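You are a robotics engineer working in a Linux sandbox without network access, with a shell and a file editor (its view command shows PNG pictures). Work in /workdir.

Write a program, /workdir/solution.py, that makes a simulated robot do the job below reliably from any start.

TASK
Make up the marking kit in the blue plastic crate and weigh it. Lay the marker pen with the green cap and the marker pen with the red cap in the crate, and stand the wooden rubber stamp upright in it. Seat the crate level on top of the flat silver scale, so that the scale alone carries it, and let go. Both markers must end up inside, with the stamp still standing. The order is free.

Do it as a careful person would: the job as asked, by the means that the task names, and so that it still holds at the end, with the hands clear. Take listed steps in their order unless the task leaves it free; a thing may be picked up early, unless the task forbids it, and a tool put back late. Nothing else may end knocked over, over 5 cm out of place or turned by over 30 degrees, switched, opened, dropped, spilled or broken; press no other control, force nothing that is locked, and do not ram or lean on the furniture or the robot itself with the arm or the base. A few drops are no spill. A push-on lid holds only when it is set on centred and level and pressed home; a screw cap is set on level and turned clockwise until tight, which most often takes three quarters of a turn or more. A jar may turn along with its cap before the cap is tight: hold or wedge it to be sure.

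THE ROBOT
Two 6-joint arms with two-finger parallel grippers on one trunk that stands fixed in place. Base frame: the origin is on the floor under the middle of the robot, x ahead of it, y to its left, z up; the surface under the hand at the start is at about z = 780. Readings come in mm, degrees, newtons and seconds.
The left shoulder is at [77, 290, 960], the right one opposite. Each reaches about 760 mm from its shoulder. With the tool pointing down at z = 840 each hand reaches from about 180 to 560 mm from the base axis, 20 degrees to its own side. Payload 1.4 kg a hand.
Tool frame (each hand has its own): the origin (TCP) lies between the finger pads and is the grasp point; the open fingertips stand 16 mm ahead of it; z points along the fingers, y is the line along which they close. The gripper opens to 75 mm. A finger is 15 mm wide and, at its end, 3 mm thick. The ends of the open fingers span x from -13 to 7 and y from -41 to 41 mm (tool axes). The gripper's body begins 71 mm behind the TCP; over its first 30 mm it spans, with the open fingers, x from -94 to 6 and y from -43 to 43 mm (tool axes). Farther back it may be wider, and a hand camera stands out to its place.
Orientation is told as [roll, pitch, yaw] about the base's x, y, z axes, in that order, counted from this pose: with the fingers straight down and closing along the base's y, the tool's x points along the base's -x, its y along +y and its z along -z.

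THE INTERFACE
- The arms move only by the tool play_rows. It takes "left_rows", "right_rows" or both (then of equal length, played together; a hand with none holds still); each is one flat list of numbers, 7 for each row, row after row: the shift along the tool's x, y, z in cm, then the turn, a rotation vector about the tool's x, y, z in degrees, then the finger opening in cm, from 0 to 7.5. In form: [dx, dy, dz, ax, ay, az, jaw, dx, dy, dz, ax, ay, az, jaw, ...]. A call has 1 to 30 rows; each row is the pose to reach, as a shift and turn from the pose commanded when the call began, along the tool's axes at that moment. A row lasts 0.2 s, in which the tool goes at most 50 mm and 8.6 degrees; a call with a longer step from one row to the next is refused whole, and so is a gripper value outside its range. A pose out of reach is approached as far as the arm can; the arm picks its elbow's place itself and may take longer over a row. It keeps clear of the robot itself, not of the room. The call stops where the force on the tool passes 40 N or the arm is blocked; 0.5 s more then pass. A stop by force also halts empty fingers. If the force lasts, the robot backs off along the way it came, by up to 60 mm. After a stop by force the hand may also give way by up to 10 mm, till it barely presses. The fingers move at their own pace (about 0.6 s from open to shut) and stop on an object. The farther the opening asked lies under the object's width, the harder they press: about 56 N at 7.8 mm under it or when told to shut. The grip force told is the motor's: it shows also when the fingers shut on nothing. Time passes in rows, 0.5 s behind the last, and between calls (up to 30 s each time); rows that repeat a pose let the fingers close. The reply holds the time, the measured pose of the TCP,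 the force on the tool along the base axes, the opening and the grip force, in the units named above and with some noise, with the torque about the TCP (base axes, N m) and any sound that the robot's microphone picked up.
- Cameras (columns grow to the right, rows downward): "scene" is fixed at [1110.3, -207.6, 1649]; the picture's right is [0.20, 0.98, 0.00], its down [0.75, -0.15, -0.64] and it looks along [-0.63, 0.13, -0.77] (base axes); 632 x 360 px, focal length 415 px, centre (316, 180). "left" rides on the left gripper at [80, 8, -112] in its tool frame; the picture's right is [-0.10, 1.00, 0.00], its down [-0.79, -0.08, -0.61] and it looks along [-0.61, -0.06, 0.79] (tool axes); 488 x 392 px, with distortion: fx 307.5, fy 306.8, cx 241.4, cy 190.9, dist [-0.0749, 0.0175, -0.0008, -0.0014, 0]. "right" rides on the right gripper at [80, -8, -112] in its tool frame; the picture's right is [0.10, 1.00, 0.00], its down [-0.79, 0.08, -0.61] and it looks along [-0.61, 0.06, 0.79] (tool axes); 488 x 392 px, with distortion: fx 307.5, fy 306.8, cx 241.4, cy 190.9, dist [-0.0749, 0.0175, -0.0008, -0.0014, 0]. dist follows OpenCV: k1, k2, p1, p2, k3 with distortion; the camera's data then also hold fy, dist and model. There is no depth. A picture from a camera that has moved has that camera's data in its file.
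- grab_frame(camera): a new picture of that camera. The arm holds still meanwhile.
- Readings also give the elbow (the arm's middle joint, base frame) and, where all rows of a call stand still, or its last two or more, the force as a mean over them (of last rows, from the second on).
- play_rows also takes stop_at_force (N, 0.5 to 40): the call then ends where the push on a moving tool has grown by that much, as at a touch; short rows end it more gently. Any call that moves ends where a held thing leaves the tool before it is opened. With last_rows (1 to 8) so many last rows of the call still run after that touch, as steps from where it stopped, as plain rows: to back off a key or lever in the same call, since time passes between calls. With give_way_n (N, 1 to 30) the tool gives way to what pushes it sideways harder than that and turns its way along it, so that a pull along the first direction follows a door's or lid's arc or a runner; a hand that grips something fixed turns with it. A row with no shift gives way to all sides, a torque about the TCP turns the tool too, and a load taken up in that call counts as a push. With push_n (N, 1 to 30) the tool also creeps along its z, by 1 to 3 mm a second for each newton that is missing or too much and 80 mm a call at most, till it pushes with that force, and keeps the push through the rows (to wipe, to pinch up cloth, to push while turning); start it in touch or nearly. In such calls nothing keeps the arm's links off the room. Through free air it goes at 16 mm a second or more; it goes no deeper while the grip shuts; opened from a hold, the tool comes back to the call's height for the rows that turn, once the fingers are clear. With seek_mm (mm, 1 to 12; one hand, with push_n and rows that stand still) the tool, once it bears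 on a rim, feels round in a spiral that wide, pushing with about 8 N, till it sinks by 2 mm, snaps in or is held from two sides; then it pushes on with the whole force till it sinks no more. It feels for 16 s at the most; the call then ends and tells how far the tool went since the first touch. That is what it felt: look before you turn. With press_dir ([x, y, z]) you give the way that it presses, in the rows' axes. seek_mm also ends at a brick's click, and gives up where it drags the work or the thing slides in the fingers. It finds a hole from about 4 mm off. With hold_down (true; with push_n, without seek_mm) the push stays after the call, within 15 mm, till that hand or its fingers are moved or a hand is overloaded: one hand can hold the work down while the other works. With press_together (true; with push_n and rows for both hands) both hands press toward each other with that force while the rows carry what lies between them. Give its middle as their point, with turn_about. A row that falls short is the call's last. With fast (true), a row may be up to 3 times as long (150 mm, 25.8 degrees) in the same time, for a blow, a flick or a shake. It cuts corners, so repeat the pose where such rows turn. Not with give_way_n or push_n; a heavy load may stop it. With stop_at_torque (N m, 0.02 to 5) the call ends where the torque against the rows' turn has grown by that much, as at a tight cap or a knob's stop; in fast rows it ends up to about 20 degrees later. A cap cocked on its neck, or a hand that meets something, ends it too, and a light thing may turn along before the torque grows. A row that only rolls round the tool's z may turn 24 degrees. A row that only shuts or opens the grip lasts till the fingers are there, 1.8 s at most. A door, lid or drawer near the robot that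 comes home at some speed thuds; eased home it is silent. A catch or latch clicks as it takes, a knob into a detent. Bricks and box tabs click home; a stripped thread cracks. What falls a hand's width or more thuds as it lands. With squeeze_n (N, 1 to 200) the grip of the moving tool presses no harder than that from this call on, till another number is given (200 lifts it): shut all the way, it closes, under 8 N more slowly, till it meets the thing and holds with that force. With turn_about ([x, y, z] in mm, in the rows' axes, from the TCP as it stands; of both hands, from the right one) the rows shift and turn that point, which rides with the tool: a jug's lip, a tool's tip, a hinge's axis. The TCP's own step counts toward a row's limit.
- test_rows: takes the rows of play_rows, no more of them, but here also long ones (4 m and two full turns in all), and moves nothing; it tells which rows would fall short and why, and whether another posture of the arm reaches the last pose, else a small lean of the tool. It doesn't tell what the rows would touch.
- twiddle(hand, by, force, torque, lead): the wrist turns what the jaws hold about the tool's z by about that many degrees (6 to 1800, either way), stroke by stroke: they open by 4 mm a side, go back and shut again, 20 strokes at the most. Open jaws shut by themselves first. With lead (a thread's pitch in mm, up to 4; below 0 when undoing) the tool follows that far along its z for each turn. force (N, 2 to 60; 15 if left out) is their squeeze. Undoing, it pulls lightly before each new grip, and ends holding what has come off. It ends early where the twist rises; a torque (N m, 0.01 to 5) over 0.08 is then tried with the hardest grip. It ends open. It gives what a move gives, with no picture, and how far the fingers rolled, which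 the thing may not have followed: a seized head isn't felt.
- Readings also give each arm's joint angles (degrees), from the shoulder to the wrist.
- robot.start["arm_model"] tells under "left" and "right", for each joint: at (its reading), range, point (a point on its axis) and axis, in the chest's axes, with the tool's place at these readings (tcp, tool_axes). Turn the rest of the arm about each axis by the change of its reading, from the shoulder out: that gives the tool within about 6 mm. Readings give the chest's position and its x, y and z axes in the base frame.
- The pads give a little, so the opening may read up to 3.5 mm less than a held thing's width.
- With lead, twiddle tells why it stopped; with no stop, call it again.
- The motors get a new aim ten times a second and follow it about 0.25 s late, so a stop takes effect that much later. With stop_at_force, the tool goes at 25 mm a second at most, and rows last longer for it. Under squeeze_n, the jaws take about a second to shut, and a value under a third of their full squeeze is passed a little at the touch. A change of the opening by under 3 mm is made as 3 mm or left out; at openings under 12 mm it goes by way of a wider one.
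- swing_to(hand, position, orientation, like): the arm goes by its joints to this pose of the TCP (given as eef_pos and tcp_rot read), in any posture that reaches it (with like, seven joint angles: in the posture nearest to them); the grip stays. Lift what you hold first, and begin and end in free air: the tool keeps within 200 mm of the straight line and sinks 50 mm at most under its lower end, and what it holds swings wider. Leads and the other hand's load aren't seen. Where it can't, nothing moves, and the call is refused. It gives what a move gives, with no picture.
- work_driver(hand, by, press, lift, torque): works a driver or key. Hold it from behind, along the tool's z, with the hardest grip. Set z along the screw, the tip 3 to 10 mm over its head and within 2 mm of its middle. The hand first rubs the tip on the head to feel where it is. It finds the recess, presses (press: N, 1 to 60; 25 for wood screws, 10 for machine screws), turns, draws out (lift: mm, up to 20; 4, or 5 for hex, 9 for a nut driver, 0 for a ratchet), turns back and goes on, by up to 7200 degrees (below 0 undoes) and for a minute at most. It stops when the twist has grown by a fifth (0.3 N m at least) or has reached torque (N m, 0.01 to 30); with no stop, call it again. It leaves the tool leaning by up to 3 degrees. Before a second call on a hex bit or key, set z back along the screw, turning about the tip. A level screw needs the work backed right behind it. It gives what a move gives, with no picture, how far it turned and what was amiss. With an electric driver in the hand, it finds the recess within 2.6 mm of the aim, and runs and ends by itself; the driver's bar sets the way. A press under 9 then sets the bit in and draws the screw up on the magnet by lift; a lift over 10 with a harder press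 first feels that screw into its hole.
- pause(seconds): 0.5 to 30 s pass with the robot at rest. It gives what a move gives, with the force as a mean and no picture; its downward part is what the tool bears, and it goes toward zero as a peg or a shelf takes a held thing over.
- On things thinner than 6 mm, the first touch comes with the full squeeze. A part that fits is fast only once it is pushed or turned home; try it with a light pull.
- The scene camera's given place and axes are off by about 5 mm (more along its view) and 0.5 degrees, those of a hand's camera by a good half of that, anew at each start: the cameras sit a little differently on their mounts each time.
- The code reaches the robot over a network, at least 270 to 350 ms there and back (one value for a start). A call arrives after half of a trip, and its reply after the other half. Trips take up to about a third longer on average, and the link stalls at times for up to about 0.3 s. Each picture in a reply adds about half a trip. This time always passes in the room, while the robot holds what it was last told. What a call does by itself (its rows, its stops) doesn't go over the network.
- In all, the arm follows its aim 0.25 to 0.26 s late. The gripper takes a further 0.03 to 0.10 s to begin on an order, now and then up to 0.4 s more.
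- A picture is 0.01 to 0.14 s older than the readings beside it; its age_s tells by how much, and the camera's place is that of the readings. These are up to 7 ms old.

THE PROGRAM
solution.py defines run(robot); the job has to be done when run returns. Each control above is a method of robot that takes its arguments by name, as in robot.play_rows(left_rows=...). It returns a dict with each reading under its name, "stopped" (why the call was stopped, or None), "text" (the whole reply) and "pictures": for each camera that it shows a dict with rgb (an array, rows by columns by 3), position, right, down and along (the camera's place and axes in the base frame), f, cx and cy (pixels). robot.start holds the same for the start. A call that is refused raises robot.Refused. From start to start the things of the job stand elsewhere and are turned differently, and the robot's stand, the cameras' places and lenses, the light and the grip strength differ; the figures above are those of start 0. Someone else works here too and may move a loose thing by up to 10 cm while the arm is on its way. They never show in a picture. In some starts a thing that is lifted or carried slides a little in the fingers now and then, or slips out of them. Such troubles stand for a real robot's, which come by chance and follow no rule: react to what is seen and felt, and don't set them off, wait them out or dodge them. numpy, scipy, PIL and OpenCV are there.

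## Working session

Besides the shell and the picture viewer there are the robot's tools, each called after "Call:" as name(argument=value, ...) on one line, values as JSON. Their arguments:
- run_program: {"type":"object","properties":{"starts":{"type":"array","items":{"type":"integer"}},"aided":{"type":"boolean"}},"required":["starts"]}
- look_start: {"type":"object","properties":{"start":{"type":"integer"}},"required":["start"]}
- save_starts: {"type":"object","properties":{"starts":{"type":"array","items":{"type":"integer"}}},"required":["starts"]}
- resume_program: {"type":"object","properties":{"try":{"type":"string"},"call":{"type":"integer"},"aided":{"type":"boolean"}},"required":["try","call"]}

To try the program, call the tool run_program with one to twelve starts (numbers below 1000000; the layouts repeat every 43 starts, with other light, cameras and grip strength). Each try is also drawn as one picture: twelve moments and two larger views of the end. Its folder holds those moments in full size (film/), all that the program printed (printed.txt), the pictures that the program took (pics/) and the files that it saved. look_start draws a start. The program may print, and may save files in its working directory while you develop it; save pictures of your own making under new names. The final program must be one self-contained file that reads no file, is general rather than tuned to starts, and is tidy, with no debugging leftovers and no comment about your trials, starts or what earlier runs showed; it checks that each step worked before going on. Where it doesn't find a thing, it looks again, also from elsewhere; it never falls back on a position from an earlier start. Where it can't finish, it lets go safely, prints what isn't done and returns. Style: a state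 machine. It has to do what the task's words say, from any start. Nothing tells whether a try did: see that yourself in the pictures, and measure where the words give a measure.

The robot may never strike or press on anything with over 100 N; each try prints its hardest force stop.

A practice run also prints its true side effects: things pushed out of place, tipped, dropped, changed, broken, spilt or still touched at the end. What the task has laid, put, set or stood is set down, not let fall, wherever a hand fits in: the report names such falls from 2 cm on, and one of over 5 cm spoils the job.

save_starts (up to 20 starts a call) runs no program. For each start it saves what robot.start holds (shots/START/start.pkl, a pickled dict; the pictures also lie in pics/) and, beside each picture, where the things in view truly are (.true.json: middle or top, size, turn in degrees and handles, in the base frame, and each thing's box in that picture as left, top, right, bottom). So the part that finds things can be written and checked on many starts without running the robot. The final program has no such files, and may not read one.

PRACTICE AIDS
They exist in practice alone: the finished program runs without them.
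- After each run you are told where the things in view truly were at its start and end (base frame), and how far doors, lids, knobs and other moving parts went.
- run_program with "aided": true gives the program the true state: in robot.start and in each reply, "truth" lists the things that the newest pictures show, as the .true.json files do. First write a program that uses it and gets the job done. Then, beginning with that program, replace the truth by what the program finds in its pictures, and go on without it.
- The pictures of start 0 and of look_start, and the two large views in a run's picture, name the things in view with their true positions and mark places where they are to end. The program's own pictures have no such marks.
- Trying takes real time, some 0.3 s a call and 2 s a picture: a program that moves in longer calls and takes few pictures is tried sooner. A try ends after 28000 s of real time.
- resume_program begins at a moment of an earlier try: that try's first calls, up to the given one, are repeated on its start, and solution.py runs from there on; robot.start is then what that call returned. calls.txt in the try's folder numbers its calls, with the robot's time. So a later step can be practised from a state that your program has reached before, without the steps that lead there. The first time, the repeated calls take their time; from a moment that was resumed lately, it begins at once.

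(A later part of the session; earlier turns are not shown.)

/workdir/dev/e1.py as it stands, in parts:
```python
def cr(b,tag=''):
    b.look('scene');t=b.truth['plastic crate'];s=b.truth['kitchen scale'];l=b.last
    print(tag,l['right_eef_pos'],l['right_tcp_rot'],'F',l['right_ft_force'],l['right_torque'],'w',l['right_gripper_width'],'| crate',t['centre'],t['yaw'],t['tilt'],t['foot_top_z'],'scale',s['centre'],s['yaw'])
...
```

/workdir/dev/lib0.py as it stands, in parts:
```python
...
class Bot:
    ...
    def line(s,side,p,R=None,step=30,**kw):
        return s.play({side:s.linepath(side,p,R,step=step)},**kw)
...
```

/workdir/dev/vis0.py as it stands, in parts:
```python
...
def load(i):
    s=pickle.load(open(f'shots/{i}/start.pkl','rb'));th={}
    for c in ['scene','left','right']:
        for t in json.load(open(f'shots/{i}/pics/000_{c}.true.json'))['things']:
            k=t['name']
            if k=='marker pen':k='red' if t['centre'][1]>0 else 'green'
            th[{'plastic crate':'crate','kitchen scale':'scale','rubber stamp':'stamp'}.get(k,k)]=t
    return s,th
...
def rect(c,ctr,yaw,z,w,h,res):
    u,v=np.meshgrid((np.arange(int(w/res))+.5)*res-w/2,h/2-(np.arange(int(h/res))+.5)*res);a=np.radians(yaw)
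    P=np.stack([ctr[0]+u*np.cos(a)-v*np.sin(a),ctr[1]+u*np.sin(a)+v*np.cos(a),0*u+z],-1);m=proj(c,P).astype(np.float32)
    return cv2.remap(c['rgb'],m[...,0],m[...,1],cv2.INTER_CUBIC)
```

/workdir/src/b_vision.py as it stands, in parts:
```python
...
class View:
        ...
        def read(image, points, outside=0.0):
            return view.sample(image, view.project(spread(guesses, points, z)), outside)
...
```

```bash
cd /workdir; cat dev/vis0.py dev/mont.py dev/tv.py dev/lay.py; ls runs; python3 dev/lay.py 2>/dev/null | head -40
```

```text
import numpy as np,cv2,pickle,json
def load(i):
    s=pickle.load(open(f'shots/{i}/start.pkl','rb'));th={}
    for c in ['scene','left','right']:
        for t in json.load(open(f'shots/{i}/pics/000_{c}.true.json'))['things']:
            k=t['name']
            if k=='marker pen':k='red' if t['centre'][1]>0 else 'green'
            th[{'plastic crate':'crate','kitchen scale':'scale','rubber stamp':'stamp'}.get(k,k)]=t
    return s,th
def pic(f):
    d=json.load(open(f[:-4]+'.json'));d={k:np.array(v) if isinstance(v,list) else v for k,v in d.items()};d['rgb']=cv2.imread(f)[:,:,::-1].copy();return d
def proj(c,P):
    d=P-c['position'];z=d@c['along'];x=d@c['right']/z;y=d@c['down']/z
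    if 'dist' in c:
        k1,k2,p1,p2,k3=c['dist'];r=x*x+y*y;g=1+k1*r+k2*r*r+k3*r**3
        x,y=x*g+2*p1*x*y+p2*(r+2*x*x),y*g+p1*(r+2*y*y)+2*p2*x*y
    return np.stack([c['cx']+c['f']*x,c['cy']+c.get('fy',c['f'])*y],-1)
def rect(c,ctr,yaw,z,w,h,res):
    u,v=np.meshgrid((np.arange(int(w/res))+.5)*res-w/2,h/2-(np.arange(int(h/res))+.5)*res);a=np.radians(yaw)
    P=np.stack([ctr[0]+u*np.cos(a)-v*np.sin(a),ctr[1]+u*np.sin(a)+v*np.cos(a),0*u+z],-1);m=proj(c,P).astype(np.float32)
    return cv2.remap(c['rgb'],m[...,0],m[...,1],cv2.INTER_CUBIC)
import sys
from PIL import Image,ImageDraw
def mont(fs,cols=4,out='dev/v.png',sc=1):
    ims=[Image.open(f).convert('RGB') for f in fs];w=max(i.width for i in ims);h=max(i.height for i in ims)
    w=int(w*sc);h=int(h*sc)
    M=Image.new('RGB',(w*min(cols,len(ims)),h*((len(ims)+cols-1)//cols)))
    for k,(i,f) in enumerate(zip(ims,fs)):
        i=i.resize((int(i.width*sc),int(i.height*sc)),Image.LANCZOS);ImageDraw.Draw(i).text((3,3),f.replace('runs/','').replace('pics/','')[-28:],fill=(255,255,0));M.paste(i,(k%cols*w,k//cols*h))
    M.save(out)
if __name__=='__main__':mont(sys.argv[3:],int(sys.argv[1]),sc=float(sys.argv[2]))
import time,sys
exec(open('dev/vis0.py').read());exec(open('src/a_head.py').read());exec(open('src/b_vision.py').read())
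def err(p,t,per):
    if p is None:return '   none        '
    return '%4.0f%4.0f%5.0f '%(*(p.p[:2]-t['centre'][:2]),np.degrees(wrap(p.yaw-rad(t['yaw']),rad(per))))
for i in range(30):
    s,th=load(i);t0=time.time();v=View(s['pictures']['scene'])
    c=fit_crate(v);t1=time.time();sc,q=fit_plate(v,SCALE_HALF,798,np.array([600,-250.]),330);t2=time.time()
    lb,ql=fit_plate(v,LABEL_HALF,844,sc.p+[100,-260,0],130,True)
    g,qg=fit_pen(v,'green',780);r,qr=fit_pen(v,'red',780);t3=time.time();st,qs=fit_stamp(v,780);t4=time.time()
    th['scale']['yaw']+=0
    print('%2d'%i,'C',err(c,th['crate'],180),'S',err(sc,th['scale'],180),'%.2f'%q,'G',err(g,th['green'],360),'%.2f'%qg,'R',err(r,th['red'],360),'%.2f'%qr,'T',err(st,th['stamp'],180),'%.2f'%qs,'L%5.0f%5.0f%4.0f %.2f'%(*(lb.p-sc.p)[:2],np.degrees(lb.yaw),ql))
print(t1-t0,t2-t1,t3-t2,t4-t3)
import json,pickle,glob,numpy as np
for i in range(30):
    s=pickle.load(open(f'shots/{i}/start.pkl','rb'))
    th={}
    for c in ['scene','left','right']:
        for t in json.load(open(f'shots/{i}/pics/000_{c}.true.json'))['things']:
            th[(t['name'],tuple(t.get('centre',t.get('top'))))]=t
    print(i,'cam',s['pictures']['scene']['position'],s['pictures']['scene']['f'],'L',s['left_eef_pos'],'R',s['right_eef_pos'],s['chest position'])
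    for k,t in sorted(th.items()):
        if k[0] in('route crate',):continue
        print('    ',k[0],k[1],t.get('size'),t.get('yaw'),t.get('foot_top_z'))
003_start0
004_start18
005_start10
005_start18
0 cam [1110.3 -207.6 1649. ] 415.2 L [311.4, 121.9, 999.9] R [326.0, -222.2, 999.2] [0.0, -0.1, 960.0]
     kitchen scale (610.0, -350.0, 789.0) [210.0, 240.0, 18.0] -92.0 [780.0, 798.0]
     kitchen scale tare button (517.0, -414.0, 799.0) None None None
     marker pen (373.0, -314.0, 789.0) [135.0, 20.0, 18.0] 159.0 [780.0, 798.0]
     marker pen (564.0, 260.0, 789.0) [135.0, 20.0, 18.0] -67.0 [780.0, 798.0]
     plastic crate (616.0, -50.0, 865.0) [400.0, 300.0, 170.0] 0.0 [780.0, 950.0]
     rubber stamp (397.0, 147.0, 819.0) [62.0, 32.0, 78.0] -112.0 [780.0, 858.0]
1 cam [1085.4  172.4 1616.3] 442.1 L [264.2, 73.0, 999.7] R [249.6, -112.6, 1027.6] [-0.1, -0.0, 959.9]
     kitchen scale (560.0, -312.0, 789.0) [210.0, 240.0, 18.0] -179.0 [780.0, 798.0]
     marker pen (407.0, -358.0, 789.0) [135.0, 20.0, 18.0] 91.0 [780.0, 798.0]
     marker pen (603.0, 206.0, 789.0) [135.0, 20.0, 18.0] 12.0 [780.0, 798.0]
     plastic crate (589.0, -1.0, 865.0) [400.0, 300.0, 170.0] -175.0 [780.0, 950.0]
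     rubber stamp (383.0, 258.0, 819.0) [62.0, 32.0, 78.0] 69.0 [780.0, 858.0]
2 cam [1148.2  350.3 1494.2] 428.0 L [295.8, 262.1, 998.8] R [271.4, -23.7, 1000.0] [-0.0, -0.3, 960.1]
     kitchen scale (591.0, -108.0, 789.0) [210.0, 240.0, 18.0] -82.0 [780.0, 798.0]
     kitchen scale tare button (511.0, -188.0, 799.0) None None None
     marker pen (405.0, -177.0, 789.0) [135.0, 20.0, 18.0] -104.0 [780.0, 798.0]
     marker pen (600.0, 420.0, 789.0) [135.0, 20.0, 18.0] 0.0 [780.0, 798.0]
     plastic crate (560.0, 190.0, 865.0) [400.0, 300.0, 170.0] 0.0 [780.0, 950.0]
     rubber stamp (486.0, 388.0, 819.0) [62.0, 32.0, 78.0] 3.0 [780.0, 858.0]
3 cam [1030.5 -188.7 1755.1] 342.7 L [299.5, 149.2, 999.4] R [267.6, -459.8, 1000.9] [-0.1, -0.1, 959.8]
     kitchen scale (671.0, -290.0, 789.0) [210.0, 240.0, 18.0] 89.0 [780.0, 798.0]
     marker pen (423.0, -257.0, 789.0) [135.0, 20.0, 18.0] -44.0 [780.0, 798.0]
     marker pen (772.0, 311.0, 789.0) [135.0, 20.0, 18.0] -79.0 [780.0, 798.0]
     plastic crate (576.0, 2.0, 865.0) [400.0, 300.0, 170.0] 0.0 [780.0, 950.0]
     rubber stamp (426.0, 348.0, 819.0) [62.0, 32.0, 78.0] 111.0 [780.0, 858.0]
4 cam [1787.1 -103.5 1976.2] 494.5 L [304.7, 138.0, 999.4] R [257.9, -87.9, 999.3] [-0.1, 0.1, 960.1]
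     kitchen scale (608.0, -270.0, 789.0) [210.0, 240.0, 18.0] 90.0 [780.0, 798.0]
     marker pen (351.0, -249.0, 789.0) [135.0, 20.0, 18.0] -99.0 [780.0, 798.0]
     marker pen (635.0, 300.0, 789.0) [135.0, 20.0, 18.0] -25.0 [780.0, 798.0]
     plastic crate (608.0, 0.0, 865.0) [400.0, 300.0, 170.0] 0.0 [780.0, 950.0]
     rubber stamp (417.0, 218.0, 819.0) [62.0, 32.0, 78.0] -175.0 [780.0, 858.0]
5 cam [ 350.9  389.2 1705.8] 334.3 L [267.5, 57.5, 1000.1] R [245.0, -482.6, 997.6] [-0.2, -0.2, 960.0]
     kitchen scale (639.0, -380.0, 789.0) [210.0, 240.0, 18.0] 88.0 [780.0, 798.0]
     marker pen (473.0, -465.0, 789.0) [135.0, 20.0, 18.0] 89.0 [780.0, 798.0]
     marker pen (698.0, 199.0, 789.0) [135.0, 20.0, 18.0] -14.0 [780.0, 798.0]
     plastic crate (693.0, -20.0, 865.0) [400.0, 300.0, 170.0] -2.0 [780.0, 950.0]
     rubber stamp (543.0, 239.0, 819.0) [62.0, 32.0, 78.0] -138.0 [780.0, 858.0]
6 cam [1742.9 -257.3 2022.9] 494.5 L [293.1, 158.8, 999.9] R [265.4, -58.4, 999.7] [0.0, 0.0, 959.8]
     kitchen scale (579.0, -199.0, 789.0) [210.0, 240.0, 18.0] 75.0 [780.0, 798.0]
```

```bash
cd /workdir; python3 dev/mont.py 2 1.2 shots/10/pics/000_scene.png shots/12/pics/000_scene.png shots/5/pics/000_scene.png shots/3/pics/000_scene.png; cat dev/e1.py
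```

```text
def cr(b,tag=''):
    b.look('scene');t=b.truth['plastic crate'];s=b.truth['kitchen scale'];l=b.last
    print(tag,l['right_eef_pos'],l['right_tcp_rot'],'F',l['right_ft_force'],l['right_torque'],'w',l['right_gripper_width'],'| crate',t['centre'],t['yaw'],t['tilt'],t['foot_top_z'],'scale',s['centre'],s['yaw'])
def run(robot):
    b=Bot(robot)
    t=b.truth['plastic crate'];c=np.array(t['centre']);yaw=(t['yaw']+90)%180-90
    s=np.array(b.truth['kitchen scale']['centre'])
    d,th=(0,28) if s[0]<600 else (-110,45)
    b.line('left',[250,350,1000])
    Z=Rot.from_euler('z',yaw,degrees=True).as_matrix()
    R=Z@rpy([0,-th,0]);g=np.array([c[0],c[1],0])+Z@[d,-144,925]
    a=g-R[:,2]*85
    b.joint('right',a,R);b.line('right',a,R);b.show('right')
    b.line('right',g,R,step=15);b.line('right',g,R,step=15);b.show('right')
    b.grip(['right'],0,6);cr(b,'grip')
    piv=np.array([c[0],c[1],0])+Z@[0,140,780]
    def pose(al,sh,yw=0):
        Y=Rot.from_euler('z',yw,degrees=True).as_matrix()
        X=Y@Z@Rot.from_euler('x',-al,degrees=True).as_matrix()@Z.T
        return piv+sh+X@(g-piv),X@R
    b.line('right',*pose(10,np.zeros(3)),step=5);cr(b,'lift')
    b.line('right',*pose(10,np.zeros(3)),step=5);cr(b,'lift')
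    D=s+[-15,20,0]-c;D[2]=0
    for k in range(1,9):
        b.line('right',*pose(10,D*k/8,-yaw*k/8),step=8);cr(b,'drag')
    b.line('right',*pose(4,D+[0,0,18],-yaw),step=5);cr(b,'down')
    b.line('right',*pose(0,D+[0,0,18],-yaw),step=5);cr(b,'down')
    b.grip(['right'],50);p,R=b.pose('right');b.line('right',p-R[:,2]*85);cr(b,'end')
```

View /workdir/dev/v.png

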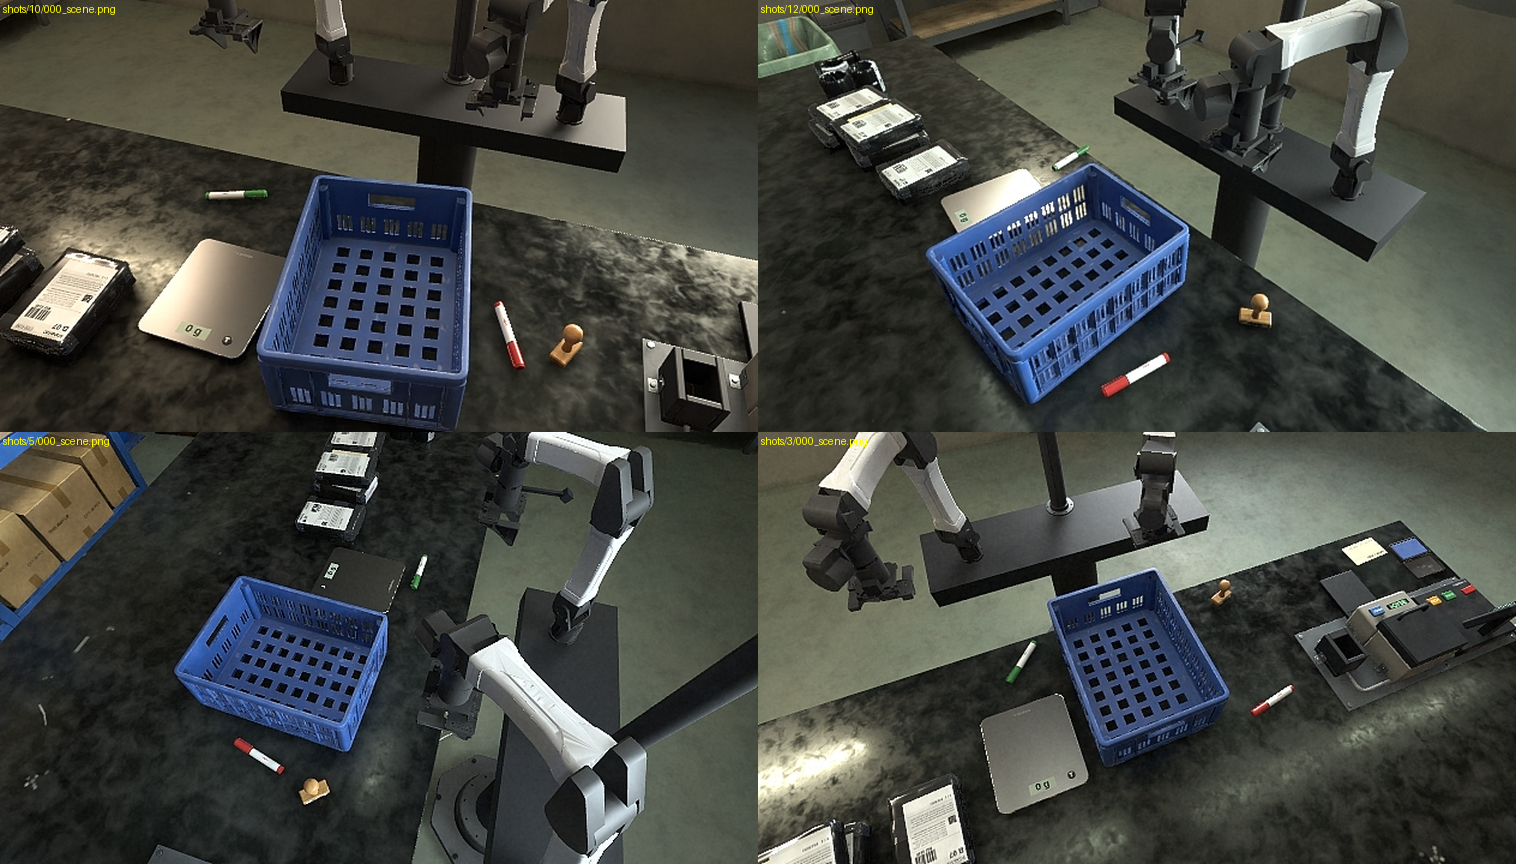

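```bash
cd /workdir; cat > dev/t.py <<'E'
exec(open('dev/vis0.py').read())
ims=[]
for i in range(30):
    s,th=load(i);c=s['pictures']['scene'];cr=th['crate']['centre']
    # rectified top view: image x = base y (reversed: left of robot to the left), image up = base x
    ctr=(600,cr[1]+450 if i!=29 else 450)
    im=rect(c,ctr,-90,780,750,800,2.6).copy()
    im=np.clip(255*(im/255.)**0.6,0,255).astype(np.uint8).copy()
    for k in range(0,800,100):
        u=int((ctr[1]+375-(cr[1]+k))/2.6);cv2.line(im,(u,0),(u,8),(255,255,0),1)
        if k==400:cv2.line(im,(u,0),(u,400),(255,255,0),1)
    cv2.putText(im,'%d c%d,%d cam%d'%(i,cr[0],cr[1],c['position'][1]),(3,300),0,0.45,(0,255,0),1)
    ims.append(im)
M=np.vstack([np.hstack(ims[k:k+6]) for k in range(0,30,6)])
cv2.imwrite('dev/v.png',M[:,:,::-1])
E
python3 dev/t.py
```

```text
(no output)
```

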